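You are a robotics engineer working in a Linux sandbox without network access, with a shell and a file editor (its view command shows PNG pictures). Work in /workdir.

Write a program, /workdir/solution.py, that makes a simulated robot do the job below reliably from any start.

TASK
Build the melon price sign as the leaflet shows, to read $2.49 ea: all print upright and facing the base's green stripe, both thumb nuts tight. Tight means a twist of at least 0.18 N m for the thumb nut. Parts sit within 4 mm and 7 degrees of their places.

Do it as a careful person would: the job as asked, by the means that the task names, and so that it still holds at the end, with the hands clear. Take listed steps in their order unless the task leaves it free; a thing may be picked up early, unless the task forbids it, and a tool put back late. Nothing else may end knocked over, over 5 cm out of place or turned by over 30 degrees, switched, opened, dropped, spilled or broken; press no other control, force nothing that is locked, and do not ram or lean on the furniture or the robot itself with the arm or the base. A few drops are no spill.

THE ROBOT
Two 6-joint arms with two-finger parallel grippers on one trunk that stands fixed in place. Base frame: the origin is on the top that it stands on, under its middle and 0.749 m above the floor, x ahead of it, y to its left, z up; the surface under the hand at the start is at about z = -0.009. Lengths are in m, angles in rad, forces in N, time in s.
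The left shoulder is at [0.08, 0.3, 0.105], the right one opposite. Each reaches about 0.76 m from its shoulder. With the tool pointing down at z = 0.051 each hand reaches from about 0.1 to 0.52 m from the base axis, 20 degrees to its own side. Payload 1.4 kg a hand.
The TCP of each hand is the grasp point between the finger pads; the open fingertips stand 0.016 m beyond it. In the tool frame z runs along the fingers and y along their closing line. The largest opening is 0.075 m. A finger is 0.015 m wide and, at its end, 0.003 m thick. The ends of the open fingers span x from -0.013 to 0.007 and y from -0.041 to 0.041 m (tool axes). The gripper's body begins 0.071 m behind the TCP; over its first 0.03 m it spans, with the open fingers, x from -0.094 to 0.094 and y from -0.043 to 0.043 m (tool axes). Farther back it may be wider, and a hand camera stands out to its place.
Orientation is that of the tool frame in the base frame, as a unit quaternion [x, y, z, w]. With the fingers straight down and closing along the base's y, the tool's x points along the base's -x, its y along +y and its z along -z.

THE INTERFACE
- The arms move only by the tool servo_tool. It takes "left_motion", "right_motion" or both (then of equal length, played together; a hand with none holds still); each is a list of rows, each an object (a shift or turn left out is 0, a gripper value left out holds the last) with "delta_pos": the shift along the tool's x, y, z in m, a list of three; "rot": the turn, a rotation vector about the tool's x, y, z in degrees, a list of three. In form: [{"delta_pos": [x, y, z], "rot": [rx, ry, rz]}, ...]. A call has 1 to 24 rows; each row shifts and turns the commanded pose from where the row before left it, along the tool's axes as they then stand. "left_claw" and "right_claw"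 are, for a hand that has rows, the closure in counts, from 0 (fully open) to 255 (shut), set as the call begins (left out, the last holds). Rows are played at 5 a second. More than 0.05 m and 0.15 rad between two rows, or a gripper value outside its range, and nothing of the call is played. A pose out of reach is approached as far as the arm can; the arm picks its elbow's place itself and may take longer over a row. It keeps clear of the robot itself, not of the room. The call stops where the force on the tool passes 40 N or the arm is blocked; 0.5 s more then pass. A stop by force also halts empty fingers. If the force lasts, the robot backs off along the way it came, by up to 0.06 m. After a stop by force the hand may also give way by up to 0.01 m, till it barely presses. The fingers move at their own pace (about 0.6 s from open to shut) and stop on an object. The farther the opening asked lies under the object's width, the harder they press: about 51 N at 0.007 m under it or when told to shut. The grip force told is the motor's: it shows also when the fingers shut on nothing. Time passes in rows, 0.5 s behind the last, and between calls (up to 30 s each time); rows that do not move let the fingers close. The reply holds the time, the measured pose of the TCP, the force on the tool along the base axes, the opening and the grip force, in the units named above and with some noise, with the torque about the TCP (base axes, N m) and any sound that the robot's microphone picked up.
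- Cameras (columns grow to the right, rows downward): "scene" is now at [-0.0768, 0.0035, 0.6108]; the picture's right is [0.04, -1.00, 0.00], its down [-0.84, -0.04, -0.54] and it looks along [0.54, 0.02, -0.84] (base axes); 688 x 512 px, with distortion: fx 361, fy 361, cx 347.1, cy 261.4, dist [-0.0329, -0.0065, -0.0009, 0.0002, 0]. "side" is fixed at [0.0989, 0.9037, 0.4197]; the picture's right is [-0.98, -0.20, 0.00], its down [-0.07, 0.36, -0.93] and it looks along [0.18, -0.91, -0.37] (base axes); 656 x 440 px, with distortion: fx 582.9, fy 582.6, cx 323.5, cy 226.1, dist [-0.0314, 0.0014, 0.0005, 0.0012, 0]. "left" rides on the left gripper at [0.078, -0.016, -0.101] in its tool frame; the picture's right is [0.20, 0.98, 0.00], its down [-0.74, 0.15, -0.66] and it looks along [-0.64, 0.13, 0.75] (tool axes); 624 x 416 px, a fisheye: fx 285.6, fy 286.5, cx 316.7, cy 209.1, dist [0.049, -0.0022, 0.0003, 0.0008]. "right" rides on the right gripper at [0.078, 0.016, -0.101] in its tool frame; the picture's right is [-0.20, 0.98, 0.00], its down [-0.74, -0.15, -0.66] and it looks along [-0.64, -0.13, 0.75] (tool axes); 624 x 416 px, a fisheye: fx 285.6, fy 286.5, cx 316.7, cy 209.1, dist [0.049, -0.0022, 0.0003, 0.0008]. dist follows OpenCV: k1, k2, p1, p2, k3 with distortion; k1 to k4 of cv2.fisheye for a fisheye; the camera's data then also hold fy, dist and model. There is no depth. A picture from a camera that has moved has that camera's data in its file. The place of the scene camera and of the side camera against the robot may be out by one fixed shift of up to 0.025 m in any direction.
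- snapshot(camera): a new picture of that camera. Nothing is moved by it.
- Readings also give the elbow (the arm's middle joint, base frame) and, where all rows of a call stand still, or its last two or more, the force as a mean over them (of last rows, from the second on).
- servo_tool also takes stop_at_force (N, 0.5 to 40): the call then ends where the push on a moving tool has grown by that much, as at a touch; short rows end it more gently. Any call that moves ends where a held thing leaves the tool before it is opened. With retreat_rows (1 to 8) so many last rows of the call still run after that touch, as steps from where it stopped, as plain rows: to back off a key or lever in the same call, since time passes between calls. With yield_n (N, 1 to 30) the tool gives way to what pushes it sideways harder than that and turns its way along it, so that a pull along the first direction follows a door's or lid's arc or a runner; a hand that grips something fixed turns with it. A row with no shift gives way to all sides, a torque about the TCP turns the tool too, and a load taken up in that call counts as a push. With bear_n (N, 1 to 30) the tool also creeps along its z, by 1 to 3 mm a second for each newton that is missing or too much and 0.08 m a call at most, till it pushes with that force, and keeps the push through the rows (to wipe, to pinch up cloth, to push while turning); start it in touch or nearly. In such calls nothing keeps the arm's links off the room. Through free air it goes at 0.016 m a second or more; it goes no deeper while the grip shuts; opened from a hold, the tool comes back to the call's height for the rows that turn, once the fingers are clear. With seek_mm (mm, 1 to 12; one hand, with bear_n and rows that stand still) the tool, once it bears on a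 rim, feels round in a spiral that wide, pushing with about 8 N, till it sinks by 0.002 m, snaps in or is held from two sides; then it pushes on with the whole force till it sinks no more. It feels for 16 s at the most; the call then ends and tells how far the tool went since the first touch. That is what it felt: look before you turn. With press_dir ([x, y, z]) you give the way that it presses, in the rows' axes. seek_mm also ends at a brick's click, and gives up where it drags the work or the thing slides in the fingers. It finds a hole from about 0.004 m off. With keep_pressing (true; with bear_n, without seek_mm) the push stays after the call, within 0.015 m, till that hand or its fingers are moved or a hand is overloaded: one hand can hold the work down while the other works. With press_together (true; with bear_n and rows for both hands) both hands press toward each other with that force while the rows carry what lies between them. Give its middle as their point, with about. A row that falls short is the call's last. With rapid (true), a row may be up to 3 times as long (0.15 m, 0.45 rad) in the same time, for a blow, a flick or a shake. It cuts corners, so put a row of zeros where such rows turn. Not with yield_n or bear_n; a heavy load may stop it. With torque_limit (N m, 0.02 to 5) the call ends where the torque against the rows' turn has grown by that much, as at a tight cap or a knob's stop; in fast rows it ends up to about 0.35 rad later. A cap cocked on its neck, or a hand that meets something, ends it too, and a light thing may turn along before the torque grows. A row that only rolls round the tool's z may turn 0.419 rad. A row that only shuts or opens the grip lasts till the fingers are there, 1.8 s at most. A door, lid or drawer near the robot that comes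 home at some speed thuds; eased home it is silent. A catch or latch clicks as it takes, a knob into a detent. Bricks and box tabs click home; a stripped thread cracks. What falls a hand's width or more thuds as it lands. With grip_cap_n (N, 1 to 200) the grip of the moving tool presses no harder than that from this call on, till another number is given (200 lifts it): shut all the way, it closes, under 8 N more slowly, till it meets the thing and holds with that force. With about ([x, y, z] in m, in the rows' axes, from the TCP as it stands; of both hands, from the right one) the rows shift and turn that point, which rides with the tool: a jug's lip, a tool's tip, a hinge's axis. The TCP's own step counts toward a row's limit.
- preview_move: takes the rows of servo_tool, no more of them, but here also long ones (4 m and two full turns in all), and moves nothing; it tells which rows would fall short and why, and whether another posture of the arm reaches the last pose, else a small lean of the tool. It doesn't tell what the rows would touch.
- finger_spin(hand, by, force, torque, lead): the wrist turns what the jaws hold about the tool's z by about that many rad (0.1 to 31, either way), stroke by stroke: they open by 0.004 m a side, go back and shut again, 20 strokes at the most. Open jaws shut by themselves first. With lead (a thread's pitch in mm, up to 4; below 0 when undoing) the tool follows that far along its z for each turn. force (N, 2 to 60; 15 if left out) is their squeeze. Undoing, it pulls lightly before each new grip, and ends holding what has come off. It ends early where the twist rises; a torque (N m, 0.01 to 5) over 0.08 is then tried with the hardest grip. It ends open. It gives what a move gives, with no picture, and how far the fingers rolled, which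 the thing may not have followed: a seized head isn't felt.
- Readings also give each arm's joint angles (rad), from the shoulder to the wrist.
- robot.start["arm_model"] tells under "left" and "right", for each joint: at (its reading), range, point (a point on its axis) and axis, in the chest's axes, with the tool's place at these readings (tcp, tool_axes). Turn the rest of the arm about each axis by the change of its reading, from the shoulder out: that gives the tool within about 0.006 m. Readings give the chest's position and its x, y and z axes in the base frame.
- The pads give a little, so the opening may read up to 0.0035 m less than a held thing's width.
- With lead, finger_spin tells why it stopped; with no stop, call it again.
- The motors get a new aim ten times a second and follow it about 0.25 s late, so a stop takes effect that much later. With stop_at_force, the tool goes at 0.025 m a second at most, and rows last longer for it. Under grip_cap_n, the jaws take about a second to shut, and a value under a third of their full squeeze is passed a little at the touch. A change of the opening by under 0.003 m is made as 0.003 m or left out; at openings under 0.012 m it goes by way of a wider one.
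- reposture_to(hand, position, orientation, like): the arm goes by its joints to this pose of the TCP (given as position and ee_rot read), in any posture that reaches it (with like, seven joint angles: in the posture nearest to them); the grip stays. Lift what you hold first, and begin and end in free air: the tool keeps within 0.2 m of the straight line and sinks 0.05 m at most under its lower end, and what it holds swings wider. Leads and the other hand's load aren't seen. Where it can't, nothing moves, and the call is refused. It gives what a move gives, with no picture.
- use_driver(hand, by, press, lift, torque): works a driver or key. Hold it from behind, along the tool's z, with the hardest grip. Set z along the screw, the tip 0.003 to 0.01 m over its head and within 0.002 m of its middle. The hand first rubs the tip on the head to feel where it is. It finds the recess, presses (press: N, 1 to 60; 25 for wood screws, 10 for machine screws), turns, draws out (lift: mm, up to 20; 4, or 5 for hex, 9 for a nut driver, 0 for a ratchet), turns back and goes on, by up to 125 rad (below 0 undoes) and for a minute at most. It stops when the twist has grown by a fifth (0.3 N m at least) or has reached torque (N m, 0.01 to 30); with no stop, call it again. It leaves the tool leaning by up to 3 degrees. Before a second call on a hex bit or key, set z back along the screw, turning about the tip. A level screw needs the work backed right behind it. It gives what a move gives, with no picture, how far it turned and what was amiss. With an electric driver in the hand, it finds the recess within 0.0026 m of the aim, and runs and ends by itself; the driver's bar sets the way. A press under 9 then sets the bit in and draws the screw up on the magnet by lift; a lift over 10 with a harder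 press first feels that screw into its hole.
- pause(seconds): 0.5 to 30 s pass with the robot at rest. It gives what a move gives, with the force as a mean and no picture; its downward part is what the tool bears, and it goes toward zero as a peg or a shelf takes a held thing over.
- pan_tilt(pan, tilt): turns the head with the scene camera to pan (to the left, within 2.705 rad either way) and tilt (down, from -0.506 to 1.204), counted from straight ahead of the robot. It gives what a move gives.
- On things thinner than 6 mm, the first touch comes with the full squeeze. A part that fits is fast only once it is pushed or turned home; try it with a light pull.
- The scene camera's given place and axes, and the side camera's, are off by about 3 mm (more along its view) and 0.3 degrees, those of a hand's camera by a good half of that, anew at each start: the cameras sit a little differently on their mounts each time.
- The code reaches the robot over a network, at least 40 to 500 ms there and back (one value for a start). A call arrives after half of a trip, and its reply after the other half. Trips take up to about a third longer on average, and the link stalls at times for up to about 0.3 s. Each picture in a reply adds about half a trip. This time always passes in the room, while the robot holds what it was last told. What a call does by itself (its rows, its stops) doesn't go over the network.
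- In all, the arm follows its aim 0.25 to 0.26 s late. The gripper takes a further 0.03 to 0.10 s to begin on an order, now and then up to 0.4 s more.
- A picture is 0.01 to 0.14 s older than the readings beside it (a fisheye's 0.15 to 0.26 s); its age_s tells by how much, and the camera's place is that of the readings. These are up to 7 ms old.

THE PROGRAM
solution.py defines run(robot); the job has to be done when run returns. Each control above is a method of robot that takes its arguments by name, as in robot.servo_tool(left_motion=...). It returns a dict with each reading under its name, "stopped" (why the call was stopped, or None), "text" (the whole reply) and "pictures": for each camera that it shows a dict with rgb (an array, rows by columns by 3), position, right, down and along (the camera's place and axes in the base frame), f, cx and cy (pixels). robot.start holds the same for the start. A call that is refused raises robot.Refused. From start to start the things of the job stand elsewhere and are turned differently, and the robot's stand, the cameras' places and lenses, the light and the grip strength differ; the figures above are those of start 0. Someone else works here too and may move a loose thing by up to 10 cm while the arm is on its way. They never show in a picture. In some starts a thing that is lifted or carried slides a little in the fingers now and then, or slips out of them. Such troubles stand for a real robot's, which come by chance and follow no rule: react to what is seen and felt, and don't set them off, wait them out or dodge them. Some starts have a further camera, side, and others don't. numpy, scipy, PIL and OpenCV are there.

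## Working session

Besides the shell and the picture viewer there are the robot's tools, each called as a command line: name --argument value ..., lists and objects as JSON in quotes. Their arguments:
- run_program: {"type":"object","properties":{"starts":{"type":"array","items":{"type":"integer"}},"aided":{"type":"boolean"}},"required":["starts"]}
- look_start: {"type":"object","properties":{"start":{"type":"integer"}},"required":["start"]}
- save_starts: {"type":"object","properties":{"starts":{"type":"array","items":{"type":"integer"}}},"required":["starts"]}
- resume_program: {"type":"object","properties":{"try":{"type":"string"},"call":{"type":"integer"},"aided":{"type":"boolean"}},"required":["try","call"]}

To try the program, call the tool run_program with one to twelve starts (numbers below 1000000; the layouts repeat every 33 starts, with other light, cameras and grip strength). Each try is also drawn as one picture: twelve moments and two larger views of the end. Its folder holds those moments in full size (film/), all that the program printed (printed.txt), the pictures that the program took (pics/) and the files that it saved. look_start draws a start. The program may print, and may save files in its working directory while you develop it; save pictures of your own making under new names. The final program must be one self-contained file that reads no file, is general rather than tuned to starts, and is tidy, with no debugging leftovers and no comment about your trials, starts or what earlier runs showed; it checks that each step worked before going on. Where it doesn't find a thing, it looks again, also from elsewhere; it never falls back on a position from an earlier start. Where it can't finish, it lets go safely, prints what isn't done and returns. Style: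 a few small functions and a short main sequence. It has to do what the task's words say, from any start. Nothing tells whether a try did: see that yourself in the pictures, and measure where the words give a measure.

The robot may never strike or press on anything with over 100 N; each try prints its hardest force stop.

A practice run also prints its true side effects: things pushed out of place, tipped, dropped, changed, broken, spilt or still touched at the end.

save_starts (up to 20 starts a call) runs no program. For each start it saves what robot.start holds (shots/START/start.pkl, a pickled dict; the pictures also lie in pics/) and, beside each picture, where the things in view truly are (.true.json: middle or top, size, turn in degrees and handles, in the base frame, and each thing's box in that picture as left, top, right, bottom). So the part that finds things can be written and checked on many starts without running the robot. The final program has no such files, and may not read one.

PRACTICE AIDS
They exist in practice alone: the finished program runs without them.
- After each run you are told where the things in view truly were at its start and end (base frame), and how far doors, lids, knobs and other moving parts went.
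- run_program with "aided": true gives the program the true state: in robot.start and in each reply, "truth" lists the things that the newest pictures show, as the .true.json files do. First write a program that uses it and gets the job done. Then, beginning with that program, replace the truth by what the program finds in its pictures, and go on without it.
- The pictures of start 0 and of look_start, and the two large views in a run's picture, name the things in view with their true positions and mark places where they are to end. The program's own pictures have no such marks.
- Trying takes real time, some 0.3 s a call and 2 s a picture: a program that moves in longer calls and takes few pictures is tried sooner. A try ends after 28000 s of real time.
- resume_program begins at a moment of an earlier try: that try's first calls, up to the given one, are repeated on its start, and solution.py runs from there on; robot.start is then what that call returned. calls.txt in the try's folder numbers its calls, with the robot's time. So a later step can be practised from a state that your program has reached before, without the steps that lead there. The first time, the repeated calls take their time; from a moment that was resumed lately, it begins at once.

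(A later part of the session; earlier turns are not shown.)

```bash
cd /workdir && cat src/d_vision.py src/e_motion.py
```

```text
# ---------------------------------------------------------------- measuring with edges

def camera_pose(picture):
    T = shift(*picture['position'])
    T[:3, :3] = Rotation.from_matrix(np.transpose([picture[k] for k in ('right', 'down', 'along')])).as_matrix()
    return T


def hidden(eye, points, thing, own):
    """Which points the thing hides from the eye; own marks those that lie on the thing itself."""
    found = np.zeros(len(points), bool)
    for T, half in thing.solids():
        origin, rays = (eye - T[:3, 3]) @ T[:3, :3], (points - eye) @ T[:3, :3] + 1e-12
        a, b = (-half + 2e-4 - origin) / rays, (half - 2e-4 - origin) / rays
        enter, leave = np.minimum(a, b).max(1), np.maximum(a, b).min(1)
        found |= (0 < enter) & (enter < leave) & (np.where(own, leave, enter) < 1)
    return found


class View:
    """What a hand's camera is expected to show from where it is now."""

    def __init__(self, arm):
        self.arm, self.cell = arm, arm.cell
        self.data = arm.cell.robot.start['pictures'][arm.hand]
        self.postures = [(other.q, other.bend) for other in self.cell.arms]
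        self.covers, self.eye = list(self.robot_covers()), arm.camera.pose()[:3, 3]

    def __enter__(self):
        """Within a with block the arms count as standing where they stood for this view."""
        now = [(other.q, other.bend) for other in self.cell.arms]
        for other, (other.q, other.bend) in zip(self.cell.arms, self.postures):
            other.wobble(1)
        self.postures = now
        return self

    def __exit__(self, *error):
        self.__enter__()

    def project(self, points):
        """Pixels of points given in the camera's frame."""
        zoom, dx, dy = self.cell.belief.mean[self.arm.lens]
        r = np.hypot(points[..., 0], points[..., 1]) + 1e-12
        angle = np.arctan2(r, points[..., 2])
        scale = self.data['f'] * (1 + zoom) * angle * np.polyval([*self.data['dist'][::-1], 1], angle ** 2) / r
        return points[..., :2] * scale[..., None] + [self.data['cx'] + dx, self.data['cy'] + dy]

    def rays(self, pixels):
        """Directions in the camera's frame in which the pixels look."""
        offsets, table = (pixels - [self.data['cx'], self.data['cy']]) / self.data['f'], np.linspace(0, 1.4, 100)
        r = norm(offsets, axis=1) + 1e-9
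        angle = np.interp(r, table * np.polyval([*self.data['dist'][::-1], 1], table ** 2), table)
        return np.c_[offsets * (np.sin(angle) / r)[:, None], np.cos(angle)]

    def robot_covers(self):
        """For the lens rim and each piece of the robot: the pixels it covers, and its bounding planes on the near side."""
        rim = np.ones(self.data['rgb'].shape[:2], np.uint8)
        cv2.circle(rim, (round(self.data['cx']), round(self.data['cy'])), round(1.14 * self.data['f']), 0, -1)
        rim[[0, -1]] = rim[:, [0, -1]] = 1
        yield rim, np.zeros((0, 3)), np.zeros(0)
        for arm in self.cell.arms:
            frames = inv(self.arm.camera.pose()) @ arm.frames(arm.q)
            for link, balls in arm_balls(arm.hand, arm.opening):
                points = apply(frames[link], (balls[:, None, :3] + balls[:, None, 3:] * SPHERE).reshape(-1, 3))
                normals = SPHERE @ frames[link][:3, :3].T
                bounds = (points @ normals.T).max(0)
                points = points[points[:, 2] > np.maximum(.3 * norm(points, axis=1), .035)]
                if len(points) > 2:
                    hull = cv2.convexHull(self.project(points).round().astype(np.int32))
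                    cover = cv2.polylines(cv2.fillConvexPoly(np.zeros_like(rim), hull, 1), [hull], True, 1, 4)
                    yield cover, normals[bounds < 0], bounds[bounds < 0] + .006 * (arm is self.arm and arm.opening < .008)

    def pixels(self, points):
        """Pixels of points of the room, and whether the robot leaves them in sight."""
        local = apply(inv(self.arm.camera.pose()), points)
        pixels, seen = self.project(local), np.ones(local.shape[:-1], bool)
        index = np.clip(pixels, 0, np.array(self.data['rgb'].shape[1::-1]) - 1).astype(int)
        for cover, normals, bounds in self.covers:
            covered = seen & (cover[index[..., 1], index[..., 0]] > 0)
            seen[covered] = (local[covered] @ normals.T > bounds - .001).any(1)
        return pixels, seen

    def edges(self, things):
        """Visible edge samples: pixel, normal, kind, edge number, owner, pixel shift per uncertain number."""
        camera, camera_sway, found = self.arm.camera.pose(), self.arm.camera.sway(), []
        to_camera, eye = inv(camera), camera[:3, 3]
        for owner, thing in enumerate(things):
            T, edges = thing.pose(), thing.shape.edges
            points = apply(T, edges[:, :3])
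            facing = (edges[:, 6:12].reshape(-1, 2, 3) @ ((eye - points) @ T[:3, :3])[..., None])[..., 0] > 0
            pixels, keep = self.pixels(points)
            keep &= facing.any(1) & ~(facing.all(1) & (edges[:, 12] == ROUND))
            along = self.project(apply(to_camera @ T, edges[:, :3] + edges[:, 3:6])) - pixels
            length = norm(along, axis=1) + 1e-9
            grain = np.hypot(1, .08 / norm(points - eye, axis=1))
            keep &= np.diff(np.floor(np.cumsum(np.minimum(length / grain / (2 if thing.parent in self.cell.arms else 3.5), 1) * keep)), prepend=0) > 0
            points, pixels, normals = points[keep], pixels[keep], (along[:, ::-1] * [-1, 1] * (grain / length)[:, None])[keep]
            nudged = self.project(apply(to_camera, points[:, None] + 1e-5 * np.eye(3))) - pixels[:, None]
            slope = (nudged @ normals[..., None])[..., 0] / 1e-5
            H = np.c_[slope, np.cross(points, slope)] @ (thing.sway() - camera_sway)
            H[:, self.arm.lens] = np.c_[((pixels - [self.data['cx'], self.data['cy']]) * normals).sum(1), normals]
            found.append(np.c_[points, pixels, normals, edges[keep, 12:], np.full(len(H), owner), H / grain[keep, None] ** 2])
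        found = np.vstack(found)
        for thing in self.cell.things.values():
            if len(found):
                found = found[~hidden(eye, found[:, :3], thing, thing in things and found[:, 9] == things.index(thing))]
        return found[:, 3:5], found[:, 5:7], *found[:, 7:10].T.astype(int), found[:, 10:]


SPHERE = np.array([p / norm(p) for p in itertools.product((-1, 0, 1), repeat=3) if any(p)])


def best_fit(A, offsets, weights, starts, widths):
    """Soft matching of predicted edges to candidate offsets from many starts; returns the best."""
    for width in widths:
        pull = weights * np.exp(-.5 * ((offsets - (starts @ A.T)[..., None]) / width) ** 2)
        total = pull.sum(2) + .15
        trust, target = 1 - .15 / total, (pull * offsets).sum(2) / total
        stiffness = max(2 * width, 1) ** 2 * np.eye(A.shape[1]) + (A.T * trust[:, None]) @ A
        starts = np.linalg.solve(stiffness, (target @ A)[..., None])[..., 0]
    best = np.argmax(np.log(total).sum(1) - (starts ** 2).sum(1))
    return starts[best], trust[best], target[best] / (trust[best] + 1e-9)


class Photo(View):
    """A new picture of a hand's camera."""

    def __init__(self, arm):
        arm.cell.read(arm.cell.robot.pause(seconds=.5))
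        super().__init__(arm)
        self.rgb = arm.cell.robot.snapshot(camera=arm.hand)['pictures'][arm.hand]['rgb']
        self.light = cv2.GaussianBlur(255 * (self.rgb.astype(np.float32) / 255) ** 2.2, (0, 0), .6)
        self.expected, self.found = collections.Counter(), collections.Counter()

    def contrasts(self, pixels, normals, kinds, reach):
        """Offsets and weights of the strongest steps in colour along each normal."""
        steps = np.arange(-reach - 1.5, reach + 1.6, .5)
        lines = pixels[:, None] + steps[:, None] * normals[:, None]
        side = normals[:, None, ::-1] * [1, -1]
        colour = np.mean([cv2.remap(self.light, (lines + k * side).astype(np.float32), None, cv2.INTER_LINEAR,
                                    borderMode=cv2.BORDER_REPLICATE) for k in range(-2, 3)], 0)
        change = colour[:, 2:] - colour[:, :-2]
        size = np.sqrt((change ** 2).mean(2)) * ((kinds[:, None] != HOLE) | (change.sum(2) > 0))
        a, b, c = size[:, :-2], size[:, 1:-1], size[:, 2:]
        strength = ((b > a) & (b >= c)) * b / np.sqrt(colour[:, 2:-2].mean(2) + 20)
        offsets = steps[2:-2] + np.clip(.25 * (a - c) / np.minimum(a - 2 * b + c, -1e-6), -1, 1)
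        best = np.arange(len(pixels))[:, None], np.argsort(-strength, 1)[:, :6 if reach > 5 else 2]
        return offsets[best], strength[best] ** 3 / (strength[best] ** 3 + .027)

    def match(self, things, least=.55):
        """Fits the edges of things to the picture; the belief keeps the fit if enough of them are there."""
        belief = self.cell.belief
        pixels, normals, kinds, numbers, owners, H = self.edges(things)
        if len(H) < 10:
            return 0
        prior, root = belief.mean, belief.root()
        widest = min(36, 3 * np.percentile(norm(H @ root, axis=1), 90) + 3)
        z = np.zeros(len(prior))
        for stage, reach in enumerate([r for r in (widest, widest / 4, widest / 10) if r > 2.5] + [2]):
            if stage:
                belief.mean = prior + root @ z
                pixels, normals, kinds, numbers, owners, H = self.edges(things)
                belief.mean = prior
                if len(H) < 10:
                    return 0
            A = H @ root
            offsets, weights = self.contrasts(pixels, normals, kinds, reach)
            offsets += (A @ z)[:, None]
            some = slice(None, None, 1 + len(A) // 250 * (reach > 4))
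            power, modes = (part[..., -24:] for part in np.linalg.eigh(A.T @ A / len(A)))
            scatter = self.cell.random.normal(size=(80 if reach > 10 else 25 if reach > 4 else 1, 24))
            scatter[0] = 0
            starts = z @ modes + scatter / np.sqrt(1 + bool(stage) * np.abs(power) * (4 / reach) ** 2)
            widths = np.geomspace(max(reach / 4.5, .8), max(reach / 24, .7), 8 if reach > 4 else 4)
            fit, trust, target = best_fit(A[some] @ modes, offsets[some], weights[some], starts, widths)
            z = modes @ fit
        worth = 1 / np.sqrt(3 + np.bincount(numbers)[numbers])
        for owner, thing in enumerate(things):
            self.expected[thing], self.found[thing] = worth @ (owners == owner), worth @ ((owners == owner) & (trust > .5))
        share = np.average(trust > .5, weights=worth)
        if share > least:
            weight = trust / (.2 + .06 * np.bincount(numbers, trust)[numbers])
            spread = inv(np.eye(len(z)) + A.T * weight @ A)
            belief.mean, belief.cov = prior + root @ spread @ (A.T * weight @ target), root @ spread @ root.T
        return share

    def share(self, thing):
        return self.found[thing] / max(self.expected[thing], 3)

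    def lacks(self, thing):
        return self.expected[thing] > 8 and self.share(thing) < .4

    def match_loosely(self, thing, things, noise):
        """Like match, but lets the thing have moved by the noise where that explains clearly more edges."""
        belief, outcomes = self.cell.belief, []
        prior = belief.mean, belief.cov
        for loose in (False, True):
            belief.mean, belief.cov = prior
            thing.loosen(noise * loose)
            share = self.match(things)
            count = sum(self.expected[t] for t in things)
            missing = (1 - share) * count + loose * (.07 * count + 1.5)
            if not loose or (share > .6 and count > .7 * outcomes[0][1]):
                outcomes.append((missing, count, belief.mean, belief.cov, self.expected.copy(), self.found.copy()))
            if share > .88 or count < 8:
                break
        _, _, belief.mean, belief.cov, self.expected, self.found = min(outcomes, key=lambda outcome: outcome[0])
        if len(outcomes) > 1 and outcomes[1][0] < outcomes[0][0]:
            note('   moved', thing.name, np.array([o[:2] for o in outcomes]).ravel(), 1000 * (belief.mean - prior[0])[thing.at])

    def match_all(self):
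        roots = [thing for thing in self.cell.things.values() if thing.root() is thing]
        sizes = {thing: len(self.edges(self.cell.load_of(thing))[0]) for thing in roots}
        for thing in sorted(filter(sizes.get, roots), key=sizes.get, reverse=True):
            if thing.parent in self.cell.arms:
                self.match_loosely(thing, [thing], thing.slide(3, 4))
            else:
                thing.loosen(doubt([.2, .2, 0], [0, 0, .03]))
                self.match_loosely(thing, self.cell.load_of(thing), doubt([4, 4, 0], [0, 0, 2]))
            for part in self.cell.load_of(thing)[1:]:
                if part.shape in (POST, BAR) and self.expected[part] > 8 and self.share(part) < .7:
                    self.match_loosely(part, [part], 5 * part.play())
        return self


def look(arm):
    """Takes a picture and corrects the belief with all known things that it shows."""
    return Photo(arm).match_all()


def common_spots(photos):
    """Spots seen in two pictures: the numbers of both pictures and the two rays."""
    sift, matcher, spots, pairs = cv2.SIFT_create(1200, contrastThreshold=.02), cv2.BFMatcher(), [], []
    for photo in photos:
        keys, looks = sift.detectAndCompute(photo.rgb, 1 - np.max([cover for cover, *_ in photo.covers], 0))
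        spots.append((photo.rays(np.reshape([key.pt for key in keys], (-1, 2))), looks))
    for (i, (rays, looks)), (j, (other_rays, other_looks)) in itertools.combinations(enumerate(spots), 2):
        if min(len(rays), len(other_rays)) > 2:
            forth, back = ({a.queryIdx: a.trainIdx for a, b in matcher.knnMatch(*two, 2) if a.distance < .72 * b.distance}
                           for two in ((looks, other_looks), (other_looks, looks)))
            found = [np.r_[i, j, rays[a], other_rays[b]] for a, b in forth.items()
                     if back.get(b) == a and rays[a] @ other_rays[b] < .9999]
            pairs += found[::1 + len(found) // 40]
    pairs = np.reshape(pairs, (-1, 8))
    return pairs[:, :2].T.astype(int), np.array([pairs[:, 2:5], pairs[:, 5:]])


def align_cameras(photos):
    """Corrects the calibration of the arms so that the rays to a spot from different pictures meet."""
    belief, (numbers, rays) = photos[0].cell.belief, common_spots(photos)
    prior, root = belief.mean, belief.root()
    z = np.zeros(len(prior))
    for width in np.geomspace(.08, .005, 16):
        poses, sways = [], []
        for photo in photos:
            with photo:
                poses.append(photo.arm.camera.pose())
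                sways.append(photo.arm.camera.sway() @ root)
        poses, sways = np.array(poses)[numbers], np.array(sways)[numbers]
        (a, b), eyes = (poses[..., :3, :3] @ rays[..., None])[..., 0], poses[..., :3, 3]
        moments = np.cross(eyes, [a, b])
        scale = norm(np.cross(eyes[1] - eyes[0], [a, b]), axis=(0, 2))
        miss = (a * moments[1] + b * moments[0]).sum(1) / scale
        slope = np.c_[np.cross(b, a), np.cross(moments[1], a) + np.cross(b, moments[0])] / scale[:, None]
        A = (slope[:, None] @ (sways[1] - sways[0]))[:, 0]
        weight = 1e4 / (1 + (miss / width) ** 4)
        spread = inv(np.eye(len(z)) + A.T * weight @ A)
        z = spread @ (A.T * weight @ (A @ z - miss))
        belief.mean = prior + root @ z
    belief.cov = root @ spread @ root.T


# ---------------------------------------------------------------- moving without touching

PARK = np.array([0, -.6, 1.45, 1.48, 0, 0])
ESCAPE = np.array([.025, .06, .12])
MAST = np.vstack([beads((0, 0, 10), (0, 0, 50), 58, 2), beads((-5, 0, 110), (-130, 0, 600), 35, 10)])


class Room:
    """All that an arm must keep clear of. Spared things are left out; postures are those of the other arm."""

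    def __init__(self, arm, spared=(), postures=None):
        self.arm, self.load, cell = arm, arm.held(), arm.cell
        solids = [(cell.table.pose() @ shift(z=-.1), np.array([2, 2, .1]))]
        solids += [(other.foot, np.array([.04, .1, .002])) for other in cell.arms]
        solids += [s for thing in cell.things.values() if thing not in (self.load, *spared) for s in thing.solids()]
        self.poses, self.halves = inv([T for T, _ in solids]), np.array([half for _, half in solids])
        other = arm.other()
        groups = other.balls(other.q, 0)[:1]
        groups += [group for q in ([other.q] if postures is None else postures) for group in other.balls(q, other.opening)]
        self.posts = np.vstack([MAST, np.column_stack(joined(groups))])

    def gaps(self, centres, radii):
        """Clearance of each ball from the surroundings."""
        gap = ball_gaps(centres, radii, self.posts[:, :3], self.posts[:, 3])
        points = np.ascontiguousarray(centres.reshape(-1, 3).T)
        for T, half in zip(self.poses, self.halves):
            outside = np.maximum(np.abs(T[:3, :3] @ points + T[:3, 3:]) - half[:, None], 0)
            gap = np.minimum(gap, np.sqrt((outside ** 2).sum(0)).reshape(gap.shape) - radii)
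        return gap

    def check(self, q, opening, loaded=False):
        """Centres and clearances of the arm's balls, for a list of readings q."""
        groups = self.arm.balls(q, opening)
        if loaded and self.load:
            points = self.load.shape.points
            groups.append((apply(self.arm.frames(q)[-1] @ self.load.local(), points), np.full(len(points), .002)))
        (centres, radii), outer = joined(groups[1:]), joined(groups[4:])
        gap = self.gaps(centres, radii)
        own = gap[:, -len(outer[1]):]
        np.minimum(own, ball_gaps(*outer, *joined(groups[:3])) + .005, out=own)
        return centres, gap

    def clearance(self, q, opening, loaded=False):
        return self.check(q, opening, loaded)[1].min(1) if len(q) else np.zeros(0)


def joined(groups):
    return np.concatenate([c for c, _ in groups], -2), np.concatenate([r for _, r in groups])


def ball_gaps(centres, radii, others, other_radii):
    square = ((centres ** 2).sum(-1)[..., None] + (others ** 2).sum(-1)[..., None, :]
              - 2 * centres @ np.swapaxes(others, -1, -2))
    return (np.sqrt(np.abs(square)) - other_radii).min(-1) - radii


def route(arm, goal):
    """A joint path to the goal that keeps a margin, which may shrink only toward its two ends."""
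    room, random = Room(arm), arm.cell.random
    end_centres, end_gaps = room.check(np.array([arm.q, goal]), arm.opening, True)

    def free(a, b, margin=.025, growth=.15):
        for step in (.2, .025):
            q = np.linspace(a, b, int(np.abs(b - a).max() / step) + 3)
            centres, gaps = room.check(q, arm.opening, True)
            away = norm(centres[:, None] - end_centres, axis=-1)
            if wrist_radius(q).min() < .04 or (gaps < np.minimum(margin, (.7 * end_gaps - .001 + growth * away).min(1))).any():
                return False
        return True

    if end_gaps[1].min() < -.004:
        return []
    if free(arm.q, goal):
        return [goal]
    trees = [[[arm.q]], [[goal]]]
    for tree in trees:
        T = arm.frames(tree[0][0])[-1]
        for way_out in (T @ shift(z=-ESCAPE), shift(z=ESCAPE) @ T, T @ shift(ESCAPE, 0, -ESCAPE), T @ shift(-ESCAPE, 0, -ESCAPE)):
            path = tree[0]
            for via in np.clip(arm.joints(way_out), LOW, HIGH):
                if free(path[-1], via, growth=.06):
                    path = path + [via]
                    tree.append(path)
    for attempt in range(500):
        caution, boldness = (.025 - attempt * 3e-5, .15 - attempt * 2e-4), min(1, .15 + attempt / 80)
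        via = arm.q + np.clip(random.uniform(-.3, 1.3), 0, 1) * (goal - arm.q)
        via[1:5] += random.uniform(0, boldness) * (PARK - via)[1:5]
        via = np.clip(via + random.normal(0, .4 * boldness * random.random(), 6), LOW + .03, HIGH - .03)
        reached = []
        for tree in trees:
            nearest = sorted(tree, key=lambda path: norm(path[-1] - via))[:3]
            reached.append(next((path + [via] for path in nearest if free(path[-1], via, *caution)), None))
            tree += filter(None, reached[-1:])
        if all(reached):
            rest, path = reached[0] + reached[1][-2::-1], []
            while len(rest) > 1:
                rest = rest[next(k for k in range(len(rest) - 1, 0, -1) if k == 1 or free(rest[0], rest[k])):]
                path.append(rest[0])
            return path
    return []


def reach(arm, q):
    """Goes to the readings q if there is a free way; tells whether there was."""
    path = route(arm, np.clip(q, LOW, HIGH))
    if not path:
        return False
    arm.bias *= .3
    for load in filter(None, [arm.held(), arm.other().held()]):
        load.loosen(load.slide(2, 1))
    return arm.drive(path[:-1] + [np.clip(path[-1] + lead(arm, path[-1] - [arm.q, *path][-2]), LOW, HIGH)])


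def travel(arm, q):
    if not reach(arm, q):
        raise Setback(f'no free way for the {arm.hand} arm')


def lead(arm, step):
    """How far the command must run ahead for the joints to make this step against their friction."""
    return FRICTION * np.clip(step / .002, -1, 1) + arm.bias


def make_way(arm, postures):
    """Parks the arm high up and clear of the postures that the other arm is going to take."""
    parks = PARK + np.outer([0, .5, 1, -.5, 1.4], [SIDE[arm.hand], 0, 0, 0, 0, 0])
    parks[:, 5] = 0 if arm.held() else arm.q[5]
    theirs = joined([group for q in postures for group in arm.other().balls(q, .075)])
    room = np.minimum(ball_gaps(*joined(arm.balls(parks, .075)[2:]), *theirs).min(1), .09)
    order = np.argsort((Room(arm, postures=[]).clearance(parks, .075) < .03) - room, kind='stable')
    return any(np.abs(arm.q - q).max() < .1 or reach(arm, q) for q in parks[order])


def park_both(cell):
    """Parks the arms in whichever order they get past each other."""
    for arm in 2 * cell.arms:
        make_way(arm, [arm.other().q])


def open_to(arm, opening):
    """Sets the opening of the empty hand, after withdrawing it if something is near the fingers."""
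    if abs(arm.opening - opening) < .002:
        return
    if min(Room(arm).clearance(arm.q[None], w)[0] for w in np.linspace(arm.opening, opening, 4)) < .005:
        if not make_way(arm, [arm.other().q]):
            raise Setback(f'no room to open the {arm.hand} hand')
    arm.grip(opening)


def steer(arm, T, pace=.4):
    """Moves the tool in a straight line to a pose close by."""
    move, ahead = untwist(inv(arm.pose()) @ T), lead(arm, arm.joints(T) - arm.q)
    shares = np.linspace(0, 1, int(max(norm(move[:3]) / .015, norm(move[3:]) / .13)) + 2)[1:]
    arm.drive([np.clip(arm.joints(arm.pose() @ twist(move * u)) + ahead, LOW, HIGH) for u in shares], pace)


def learn(arm, T, gain=.4):
    """Remembers by how much the joints fell short of the tool pose T."""
    arm.bias = np.clip(arm.bias + gain * (arm.joints(T) - arm.q), -.015, .015)


def settle(arm, target, tolerance=.001, tries=4):
    """Steers until the tool is at the pose that target() gives."""
    for _ in range(tries):
        error = untwist(inv(arm.pose()) @ target())
        if norm(error[:3]) + .03 * norm(error[3:]) < tolerance:
            break
        steer(arm, target())
        learn(arm, target())
```

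```bash
cd /workdir && cat src/f_plan.py src/g_find.py
```

```text
# ---------------------------------------------------------------- choosing grasps

STANDOFFS = np.array([PAD @ shift(z=-back) @ turn('y', lean) @ inv(PAD)
                      for back in (.04, .03, .02) for lean in (0, -.15, .15, -.3, .3)] + [shift(z=-.012)])
STANDOFF = STANDOFFS[0]
LIFT = .035
SPARE = .018
GRIP_SPOTS = {
    TILE: [(0, 54, 0), (-7, 55, .4), (7, 55, .4), (0, 34, 1), (0, 17, 1)],
    POST: [(0, 125, .2), (0, 95, 0), (0, 60, .2), (0, 25, 1)],
    STRIP: [(x, z, .5 * (x == 0) + (z - 11) / 4) for x in (-45, 0, 45) for z in (11, 15, 17.5)] + [(-85, 12, 2), (85, 12, 2)],
    PANEL: [(x, z, .5 * (x == 0) + (z > 26)) for x in (-45, 0, 45) for z in (26, 37)],
    BAR: [(0, 10.5, 0), (0, 13, .3), (-50, 12, .8), (50, 12, .8), (-85, 12, 3), (85, 12, 3)],
    NUT: [(0, 11, 0), (0, 13, .2)],
    MELON: [(0, 28, 0), (0, 35, .3), (0, 20, .3), (-20, 34, 1), (20, 34, 1), (0, 12, 1)],
    STAR: [(0, 40, 0), (-15, 40, .7), (15, 40, .7), (0, 52, .3), (0, 24, .3), (0, 13, 1)]}


def grasps_of(shape):
    """Tool poses in the part's frame, with the gripped width and a cost for each."""
    faces = [(np.eye(4), shape.size[1])]
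    faces += [(turn('z', PI / 2), shape.size[0])] * (shape is POST)
    faces += [(turn('z', a), shape.size[0]) for a in np.radians(range(20, 180, 20))] * (shape is NUT)
    found = [(shift(z=z * MM) @ face @ shift(x * MM) @ turn('z', flip) @ turn('y', tilt) @ DOWN @ inv(PAD), width, cost)
             for x, z, cost in GRIP_SPOTS[shape] for face, width in faces for flip in (0, PI)
             for tilt in np.radians(np.r_[-45:46:5, 52.5:100:7.5, -52.5:-100:-7.5, 120:241:20])]
    poses, widths, costs = map(np.array, zip(*found))
    body = np.vstack([balls for link, balls in arm_balls('left', 0)[:-4] if link == 6])
    outside = np.abs(apply(poses, body[:, :3])[:, :, None] - shape.boxes[:, :3]) - shape.boxes[:, 3:]
    fits = (norm(np.maximum(outside, 0), axis=-1).min(-1) - body[:, 3]).min(-1) > .004
    return poses[fits], widths[fits], costs[fits]


def strain(room, stages):
    """Cost of each grasp from joint limits and clearance over stages (tool poses, openings); inf if it can't be."""
    joints = [room.arm.joints(tools) for tools, _ in stages]
    spare = np.min([slack(q) for q in joints], 0)
    cost = np.where(spare > .025, (np.maximum(.2 - spare, 0) / .1) ** 2, np.inf)
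    cost += (np.maximum(np.abs(joints[0][:, 4]) - .8, 0) / .4) ** 2 + (np.maximum(.8 - joints[0][:, 2], 0) / .3) ** 2
    gap = np.full(len(cost), .008)
    for q, (_, openings) in zip(joints, stages):
        for opening in np.unique(openings):
            some = np.isfinite(cost) & (openings == opening) & (gap > .001)
            gap[some] = np.minimum(gap[some], room.clearance(q[some], opening))
    return np.where(gap > .001, cost + ((.008 - gap) / .004) ** 2, np.inf)


def handling_cost(arm, part, way, poses, widths):
    """Cost of each grasp for taking the part along a way of poses, the last of which is a wish only."""
    room, tools = Room(arm, [part], postures=[]), way[0] @ poses
    stages = [(T @ poses, widths) for T in way[:-1]] + [(tools @ T, widths + SPARE) for T in (np.eye(4), STANDOFFS[-1])]
    wishes = [(way[-1] @ poses, widths), (tools @ STANDOFF, widths + SPARE)]
    return strain(room, stages) + np.minimum(strain(room, wishes), 6) / 2 + np.arccos(np.clip(-tools[:, 2, 2], -1, 1)) ** 2


def first_possible(arm, tools):
    """The number of the first tool pose that the arm can take, else of the last."""
    q = arm.joints(tools[:-1])
    return np.argmax(np.r_[(slack(q) > .02) & (Room(arm).clearance(q, arm.opening) > .002), True])


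def above(arm, T, low, high):
    """The tool pose T raised as far as the arm can within the limits."""
    tools = shift(z=np.linspace(high, low, 8)) @ T
    return tools[first_possible(arm, tools)]


def meeting_places(cell):
    """Poses between the arms at which a part might change hands."""
    places = shift(*cell.random.uniform([.24, -.08, .2], [.4, .08, .38], (700, 3)).T)
    places[:, :3, :3] = Rotation.random(700, random_state=1).as_matrix()
    return places


def hand_over_costs(arms, poses, widths, places):
    """Cost of a hand-over between each left and each right grasp, and the joint slack of each at each place."""
    hands, spare = [], []
    for arm, tools, width in zip(arms, poses, widths):
        balls = np.array([np.vstack([b for link, b in arm_balls(arm.hand, w + .004) if link == 6]) for w in width])
        hands.append((apply(tools, balls[..., :3]), balls[0, :, 3] + .25 * np.maximum(-balls[0, :, 2], 0)))
        q = arm.joints(places @ tools[:, None])
        spare.append(np.minimum(slack(q), np.minimum(1.4 - np.abs(q[..., 4]), q[..., 2] - .5)))
    gap = np.array([ball_gaps(*hands[1], centres, hands[0][1]).min(1) for centres in hands[0][0]])
    chances = (spare[0] > .2).astype(float) @ (spare[1] > .2).T
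    cost = 7 + (np.maximum(.02 - gap, 0) / .007) ** 2 + 10 / (chances + 1)
    return np.where((gap > .005) & (chances > 3), cost, np.inf), spare


def plan(cell, job):
    """The cheapest chain of (arm, grasp, width) from where the part is to its seat; it also chooses job.turn."""
    part, (poses, widths, costs) = job.part, grasps_of(job.part.shape)
    holder = part.parent if part.parent in cell.arms else None
    if holder:
        poses, widths, costs = np.r_[poses, [inv(part.local())]], np.r_[widths, holder.opening], np.r_[costs, 0]
    begin, finish, way_up = [], [], shift(z=np.array([0, .022 if part.shape is POST else .015, LIFT])) @ part.pose()
    for arm in cell.arms:
        finish.append([handling_cost(arm, part, job.way() @ turn('z', a), poses, widths) + costs for a in job.turns])
        begin.append(np.r_[np.full(len(poses) - 1, np.inf), 0 if arm is holder else np.inf] if holder else
                     handling_cost(arm, part, way_up, poses, widths) + costs)
    begin, turns, finish = np.array(begin), np.argmin(finish, 1), np.min(finish, 1)
    cost, chain = (begin + finish).min(), [np.unravel_index(np.argmin(begin + finish), begin.shape)]
    for allowance in (7, 18, 20, 24, 30) * (part.shape is not NUT):
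        if cost > begin.min() + finish.min() + allowance:
            cost, chain = min((cost, chain), chain_of_hands(cell, poses, widths, begin, finish, job.chain))
    if part.shape in (NUT, BAR) and cost > begin.min() + finish.min() + 25 * (1 + job.relays):
        side, k = np.unravel_index(np.argmin(begin), begin.shape)
        return [(cell.arms[side], poses[k], widths[k]), cell.table]
    if not np.isfinite(cost):
        raise Setback(f'no grasp for the {part.name}')
    job.turn, job.chain = job.turns[turns[chain[-1]]], [k for _, k in chain[1:]]
    return [(cell.arms[side], poses[k], widths[k]) for side, k in chain]


def chain_of_hands(cell, poses, widths, begin, finish, favourites):
    """Shortest way over hand-overs among some of the grasps; returns its cost and a list of (side, grasp number)."""
    chosen = [np.unique([*np.argsort(begin[side])[:60], *np.argsort(finish[side])[:60], *favourites,
                         *cell.random.choice(len(poses), 90)]) for side in (0, 1)]
    across = hand_over_costs(cell.arms, [poses[k] for k in chosen], [widths[k] for k in chosen], meeting_places(cell))[0]
    nodes = [(side, k) for side in (0, 1) for k in chosen[side]]
    steps, n = np.full((len(nodes),) * 2, np.inf), len(across)
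    steps[:n, n:], steps[n:, :n] = across, across.T
    last = to_go = np.array([finish[node] for node in nodes])
    for _ in range(3):
        to_go = np.minimum(to_go, (steps + to_go).min(1))
    chain = [np.argmin([begin[node] for node in nodes] + to_go)]
    while to_go[chain[-1]] < last[chain[-1]]:
        chain.append(np.argmin(steps[chain[-1]] + to_go))
    return begin[nodes[chain[0]]] + to_go[chain[0]], [nodes[i] for i in chain]


def viewpoints(arm, focus, postures=None, distances=(.14, .4)):
    """Readings at which the arm is well clear and its camera has the point in view."""
    random, count = arm.cell.random, 9000
    cameras = np.tile(np.eye(4), (count, 1, 1))
    cameras[:, :3, :3] = Rotation.from_quat(random.normal(size=(count, 4))).as_matrix()
    aside = turn('y', random.uniform(-.6, .6, count)) @ turn('x', random.uniform(-.5, -.1, count))
    q = arm.joints(shift(*focus) @ cameras @ shift(z=-random.uniform(*distances, count)) @ aside @ inv(arm.camera.local()))
    q = q[(slack(q) > .08) & (np.abs(q[:, 4]) < 1.2) & (q[:, 2] > .5) & (links(arm.hand, q)[-1][:, 2, 3] > .06)]
    return q[Room(arm, postures=postures).clearance(q, .075) > .025]


def doubt_after(arm, q, things, wanted):
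    """Variance left in the wanted combinations of numbers after a picture of things from the readings q."""
    here, arm.q = arm.q, q
    *_, numbers, _, H = View(arm).edges(things)
    arm.q = here
    cov = 9 * arm.cell.belief.cov + 1e-7 * np.eye(H.shape[1])
    information = inv(cov) + H.T / (.2 + .06 * np.bincount(numbers)[numbers]) @ H
    return np.trace(wanted @ np.linalg.solve(information, wanted.T))


def take_view(arm, things, focus, wanted, postures=None):
    """Moves the empty hand to where its camera tells most about the wanted numbers, if it can get there."""
    choices = viewpoints(arm, focus, postures)
    eyes = (arm.frames(choices)[-1] @ arm.camera.local())[:, :3, 3] - focus
    choices = choices[eyes[:, 2] > .3 * norm(eyes, axis=1)][:60]
    open_to(arm, .075)
    return any(reach(arm, q) for q in sorted(choices, key=lambda q: doubt_after(arm, q, things, wanted))[:4])


def point_sway(frame, point):
    """How a point of the room that rides on the frame shifts with the uncertain numbers."""
    return (adjoint(shift(*-point)) @ frame.sway())[:3]


# ---------------------------------------------------------------- finding things by colour
# A tint is the middle and the spread of (red/green, blue/green, brightness), as logarithms against the table's wood.

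WOOD = (0, 0, 0), (.07, .09, 1)
DARK = (-.13, .21, -.65), (.05, .07, .4)
GREY = (-.15, .2, -.12), (.06, .08, .3)
PALE = (-.1, .14, 0), (.05, .05, .5)
PAPER = (-.12, .17, 0), (.07, .07, 3)
GOLD = (.1, -.8, -.3), (.14, .3, 1)
LIME = (-.33, -.75, -.6), (.12, .35, 1)
GREEN = (-.55, -.1, -1), (.17, .15, 1)
RED = (.85, .14, -.6), (.25, .2, 1)
TINTS = {BASE: [DARK], BAR: [DARK], TILE_HOLDER: [GREY, PALE], POST_HOLDER: [GREY, PALE],
         PANEL_HOLDER: [GREY, GREEN], TILE: [PALE], POST: [PALE], STRIP: [LIME], PANEL: [GREEN], NUT: [GOLD],
         STAR: [GOLD], MELON: [RED, GREEN], LEAFLET: [PAPER]}
PITCH = .0025
GRID = np.moveaxis(np.mgrid[-.15:.95:PITCH, -.95:.85:PITCH, :1], 0, -1)[:, :, 0]
AWAY = shift(z=-50)
ROUGHLY = doubt([5, 5, 0], [0, 0, 2])


def log_colours(rgb):
    red, green, blue = np.moveaxis(np.log(rgb + 6.), -1, 0)
    return np.stack([red - green, blue - green, (red + green + blue) / 3], -1)


def likeness(colours, tints):
    return np.max([np.exp(-.5 * (((colours - middle) / spread) ** 2).sum(-1)) for middle, spread in tints], 0)


def sample(image, pixels):
    return cv2.remap(image.astype(np.float32), pixels.astype(np.float32), None, cv2.INTER_LINEAR)


def measure_wood(arm, photos):
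    """Notes the colour that the table has for this arm's camera."""
    colours = []
    for photo in photos:
        with photo:
            pixels, seen = photo.pixels(GRID[100:260:4, 180:540:4])
        colours += [sample(photo.rgb, pixels)[seen]] * (photo.arm is arm)
    arm.wood = np.median(log_colours(np.vstack(colours)), 0)


def chart(photos, tints, height, ignored=()):
    """A map of the level at this height over the table: how much it has the tints, leaving the ignored things out."""
    total, weights = 0, .02
    for photo in photos:
        with photo:
            points, camera = apply(photo.cell.table.pose() @ shift(z=height), GRID), photo.arm.camera.pose()
            (pixels, seen), free = photo.pixels(points), np.ones(photo.rgb.shape[:2], np.uint8)
            for thing in ignored:
                corners = photo.project(apply(inv(camera) @ thing.pose(), thing.shape.points))
                cv2.fillConvexPoly(free, cv2.convexHull(corners.round().astype(np.int32)), 0)
        rays = points - camera[:3, 3]
        weight = seen * sample(cv2.erode(free, None), pixels) * (rays[..., 2] / norm(rays, axis=-1)) ** 4
        total += weight * sample(likeness(log_colours(cv2.blur(photo.rgb, (3, 3))) - photo.arm.wood, tints), pixels)
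        weights += weight
    return (total / weights).astype(np.float32)


def patches(level, width, depth):
    """The places where a patch of this size stands out most on a chart, as (score, pose)."""
    reach = int(np.hypot(width, depth) / 2 / PITCH) + 6
    cells = np.moveaxis(np.mgrid[-reach:reach + 1, -reach:reach + 1], 0, -1) * PITCH
    yaws, scores = np.arange(0, PI, .01 / max(width, depth, .06)), []
    for yaw in yaws:
        u, v = np.moveaxis(np.abs(cells @ turn('z', yaw)[:2, :2]) - [width / 2, depth / 2], -1, 0)
        zones = (u < 0) & (v < 0), (np.abs(u - .007) < .006) & (v < 0), (np.abs(v - .007) < .006) & (u < 0)
        scores.append(cv2.filter2D(level, -1, sum(k * zone / zone.sum() for k, zone in zip((1, -.5, -.5), zones))))
    best, yaws = np.max(scores, 0), yaws[np.argmax(scores, 0)]
    peaks = (best == cv2.dilate(best, np.ones((15, 15)))) & (best > max(.1, .6 * best.max()))
    return sorted(zip(best[peaks], shift(*GRID[peaks].T) @ turn('z', yaws[peaks])), key=first, reverse=True)[:3]


def evidence(photos, things):
    """Fits the things to the pictures; returns the share of their edges that these show."""
    counts = np.tile([0, 3.], (len(things), 1))
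    for photo in photos:
        with photo:
            photo.found, photo.expected = collections.Counter(), collections.Counter()
            photo.match(things)
        counts += [[photo.found[thing], photo.expected[thing]] for thing in things]
    return np.mean(counts[:, 0] / counts[:, 1])


def choose(photos, thing, guesses, least=.6):
    """Puts the thing at the guess (parent, pose, doubt) that the pictures bear out best, if any is good enough."""
    cell, outcomes = photos[0].cell, []
    before = thing.parent, thing.rest, cell.belief.mean, cell.belief.cov
    for guess in guesses:
        thing.attach(*guess)
        nearest = sorted(photos, key=lambda photo: norm(photo.eye - thing.middle()))[:8]
        outcomes.append((evidence(nearest, cell.load_of(thing)), (*guess[:2], cell.belief.mean, cell.belief.cov)))
        cell.belief.mean, cell.belief.cov = before[2:]
    note('choose', thing.name, 100 * np.array([o[0] for o in outcomes]))
    share, (thing.parent, thing.rest, cell.belief.mean, cell.belief.cov) = max([(least, before)] + outcomes, key=first)
    return share > least


def first(items):
    return items[0]


def ground_at(cell, things, place):
    """Height over the table of what is at this place."""
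    tops = [0]
    for T, half in (solid for thing in things for solid in thing.solids()):
        x, y, z = (inv(T) @ cell.table.pose() @ place)[:3, 3]
        tops.append((half[2] - z) * (abs(x) < half[0] and abs(y) < half[1] and -z - half[2] < .003))
    return max(tops)


def places_for(photos, thing):
    """Guesses at where the thing stands on the table."""
    cell, shape = photos[0].cell, thing.shape
    others = [other for other in cell.things.values() if other.root() is not thing and not other.lost() and other.shape in TINTS]
    alike = [other for other in others if LEAFLET in (shape, other.shape) or TINTS[other.shape][0] == TINTS[shape][0]]
    width, depth, height = (.42, .04, 0) if shape is LEAFLET else 2 * shape.boxes[0, 3:]
    found = patches(cell.top * chart(photos, TINTS[shape], .7 * height, alike), width, depth)
    note('patches', thing.name, 100 * np.array([f[0] for f in found]))
    flips = turn('z', [0] if shape in (BAR, STRIP, NUT) else [0, PI]) @ shift(0, -depth / 2 * (shape is LEAFLET))
    return [(cell.table, T @ flip, ROUGHLY) for _, T in found for flip in flips if ground_at(cell, others, T) < .01]


def find_table(photos):
    """Marks the table on the chart; returns the corners of its outline and its four directions."""
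    wood = cv2.erode(np.uint8(chart(photos, [WOOD], 0) > .4), None)
    outline = cv2.convexHull(max(cv2.findContours(wood, cv2.RETR_EXTERNAL, cv2.CHAIN_APPROX_SIMPLE)[0], key=cv2.contourArea))
    photos[0].cell.top = cv2.fillConvexPoly(np.zeros_like(wood), outline, 1)
    return GRID[outline[:, 0, 1], outline[:, 0, 0]], turn('z', np.radians(np.arange(0, 360, 90) - cv2.minAreaRect(outline)[2]))


def raise_walls(cell, corners, sides):
    """The table stands in a corner of the room, with walls behind the leaflet and to its right."""
    back = np.argmax(sides[:, :, 1] @ cell.things['leaflet'].pose()[:, 1])
    for name, side, gap in (('back wall', sides[back], .02), ('side wall', sides[back - 1], .05)):
        Thing(cell, name, WALL, cell.table, side @ shift(0, (corners @ side[:3, 1]).max() + gap), doubt(0, 0))


# ---------------------------------------------------------------- telling front from back

def face_in(view, thing, side, pitch):
    """Pixels of a grid on the front (-1) or back (1) of the thing, and which of them are in sight."""
    width, depth, height = thing.shape.size
    z, x = np.mgrid[height - .002:.002:-pitch, .002 - width / 2:width / 2 - .002:pitch]
    points = apply(thing.pose(), np.stack([-side * x, 0 * x + side * depth / 2, z], -1))
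    pixels, seen = view.pixels(points)
    for other in view.cell.things.values():
        seen &= (other is thing) | ~hidden(view.eye, points.reshape(-1, 3), other, False).reshape(seen.shape)
    return pixels, seen


def face_views(arm, thing, sides):
    """Readings from which the arm's camera sees one of these faces, as (worth, arm, readings, side)."""
    here, choices = arm.q, viewpoints(arm, thing.middle(), None if arm.other().held() else [])
    eyes = (inv(thing.pose()) @ arm.frames(choices)[-1] @ arm.camera.local())[:, :3, 3]
    detail, views = np.abs(eyes[:, 1]) / norm(eyes, axis=1) ** 2 * np.isin(np.sign(eyes[:, 1]), sides), []
    for k in np.argsort(-detail)[:30]:
        arm.q, side = choices[k], np.sign(eyes[k, 1])
        views.append((detail[k] * face_in(View(arm), thing, side, .006)[1].mean() ** 2, arm, choices[k], side))
    arm.q = here
    return views


def read_face(cell, thing, sides=(-1, 1)):
    """Looks at a face of the thing from close by; returns which face, its colours and what of it was in sight."""
    views = [view for arm in cell.arms if not arm.held() for view in face_views(arm, thing, sides) if view[0] > .3]
    for worth, arm, q, side in sorted(views, key=first, reverse=True)[:6]:
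        open_to(arm, .075)
        if arm.other().held() is not thing:
            make_way(arm.other(), [q])
        if reach(arm, q):
            photo = look(arm)
            pixels, seen = face_in(photo, thing, side, MM / 2)
            note('FACE', thing.name, side, worth, seen.mean(), photo.share(thing))
            return side, log_colours(sample(photo.rgb, pixels)) - arm.wood, seen
    raise Setback(f'no view of the face of the {thing.name}')


def is_front(shape, colours, seen):
    if shape is BASE:
        note('stripe', likeness(colours, [GREEN])[seen].mean(), np.median(colours[15:25], (0, 1)) * 100)
        return (colours[seen][:, 0] < -.3).mean() > .1
    brightness = cv2.blur(colours[..., 2], (3, 3))
    note('ink', np.percentile((cv2.blur(brightness, (31, 1)) - brightness)[seen], 95))
    return np.percentile((cv2.blur(brightness, (31, 1)) - brightness)[seen], 95) > .08


def find_front(cell, thing):
    """The base's stripe and the strip's print decide which way round they stand."""
    side, *face = read_face(cell, thing)
    if is_front(thing.shape, *face) != (side < 0):
        thing.attach(thing.parent, thing.local() @ turn('z', PI), doubt([2, 2, 0], [0, 0, .5]))


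# ---------------------------------------------------------------- surveying the table

SURVEY = [(.25, -1), (-.4, -1), (-1.05, -1), (-.5, 0), (.25, 0), (.9, 1), (.25, 1)]
KIT = [('base', BASE, []),
       ('tile holder', TILE_HOLDER, [(f'tile {sign}', TILE, (54 * (i % 4) - 81, 70 * (i // 4) - 35, 32 * (i // 4) + 6))
                                     for i, sign in enumerate('9 $ 7 2. 5 ea 4 3.'.split())]),
       ('post holder', POST_HOLDER, [('post 1', POST, (-102, 0, 5)), ('post 2', POST, (-42, 0, 5)),
                                     ('star topper', STAR, (28, 0, 15)), ('melon topper', MELON, (110, 0, 15))]),
       ('panel holder', PANEL_HOLDER, [('name panel', PANEL, (0, 25, 4))]),
       ('leaflet', LEAFLET, []), ('origin strip', STRIP, []), ('cross bar', BAR, []), ('nut 1', NUT, []), ('nut 2', NUT, [])]


def calibrate_camera(arm):
    """Places the camera against its own open fingers."""
    photo, fingers = Photo(arm), Frame(arm.cell.belief, arm, np.eye(4), doubt(.2, .2))
    photo.covers, fingers.shape = [], OPEN_FINGERS
    photo.match([fingers], least=.6)


def survey(cell, aside=0.):
    """Takes pictures of the whole table from above with both hands."""
    photos = []
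    park_both(cell)
    for arm in cell.arms:
        s = SIDE[arm.hand]
        if not arm.held():
            open_to(arm, .075)
        for pan, roll in SURVEY:
            if reach(arm, np.array([s * (pan + aside), -.3, 1.45, 1.48, -.15 * s * roll, 1.57 * s * roll])):
                photos.append(Photo(arm))
        make_way(arm, [arm.other().q])
    return photos


def list_kit(cell):
    for name, shape, parts in KIT:
        thing = Thing(cell, name, shape, cell.table, AWAY, doubt(0, 0))
        for part_name, part_shape, place in parts:
            Thing(cell, part_name, part_shape, thing, shift(*np.multiply(place, MM)), doubt(.4, .4))
    cell.things['origin strip'].homes = [(cell.things['panel holder'], shift(0, -.025, .008), doubt([2, .4, .3], .4))]


def search(cell, photos):
    """Looks in the pictures for all things that are missing or no longer where they were."""
    loose = [thing for thing in cell.things.values() if thing.parent is cell.table and thing.shape in TINTS]
    for thing in loose:
        if not thing.lost() and not choose(photos, thing, [(cell.table, thing.local(), adjoint(inv(thing.local())) @
                                                            doubt([5, 5, 0], [0, 0, 2], shift(*thing.local()[:3, 3])))], .72):
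            thing.attach(cell.table, AWAY, doubt(0, 0))
    for thing in filter(Thing.lost, loose):
        thing.unread = choose(photos, thing, thing.homes + places_for(photos, thing))


def take_stock(cell, photos=()):
    """Makes sure of where everything is; what isn't found is looked for again from other places."""
    for aside in (0, .3, -.2):
        search(cell, photos or survey(cell, aside))
        photos, missing = (), [thing.name for thing in cell.things.values() if thing.lost()]
        if not missing:
            return
    raise Setback('not found: ' + ', '.join(missing))


def explore(cell):
    for arm in cell.arms:
        calibrate_camera(arm)
    for arm in cell.arms:
        arm.drive([np.r_[arm.q[0], .1, 1.2, 1.45, 0, 0], PARK])
    photos = survey(cell)
    align_cameras(photos)
    for arm in cell.arms:
        measure_wood(arm, photos)
    outline = find_table(photos)
    list_kit(cell)
    take_stock(cell, photos)
    raise_walls(cell, *outline)
```

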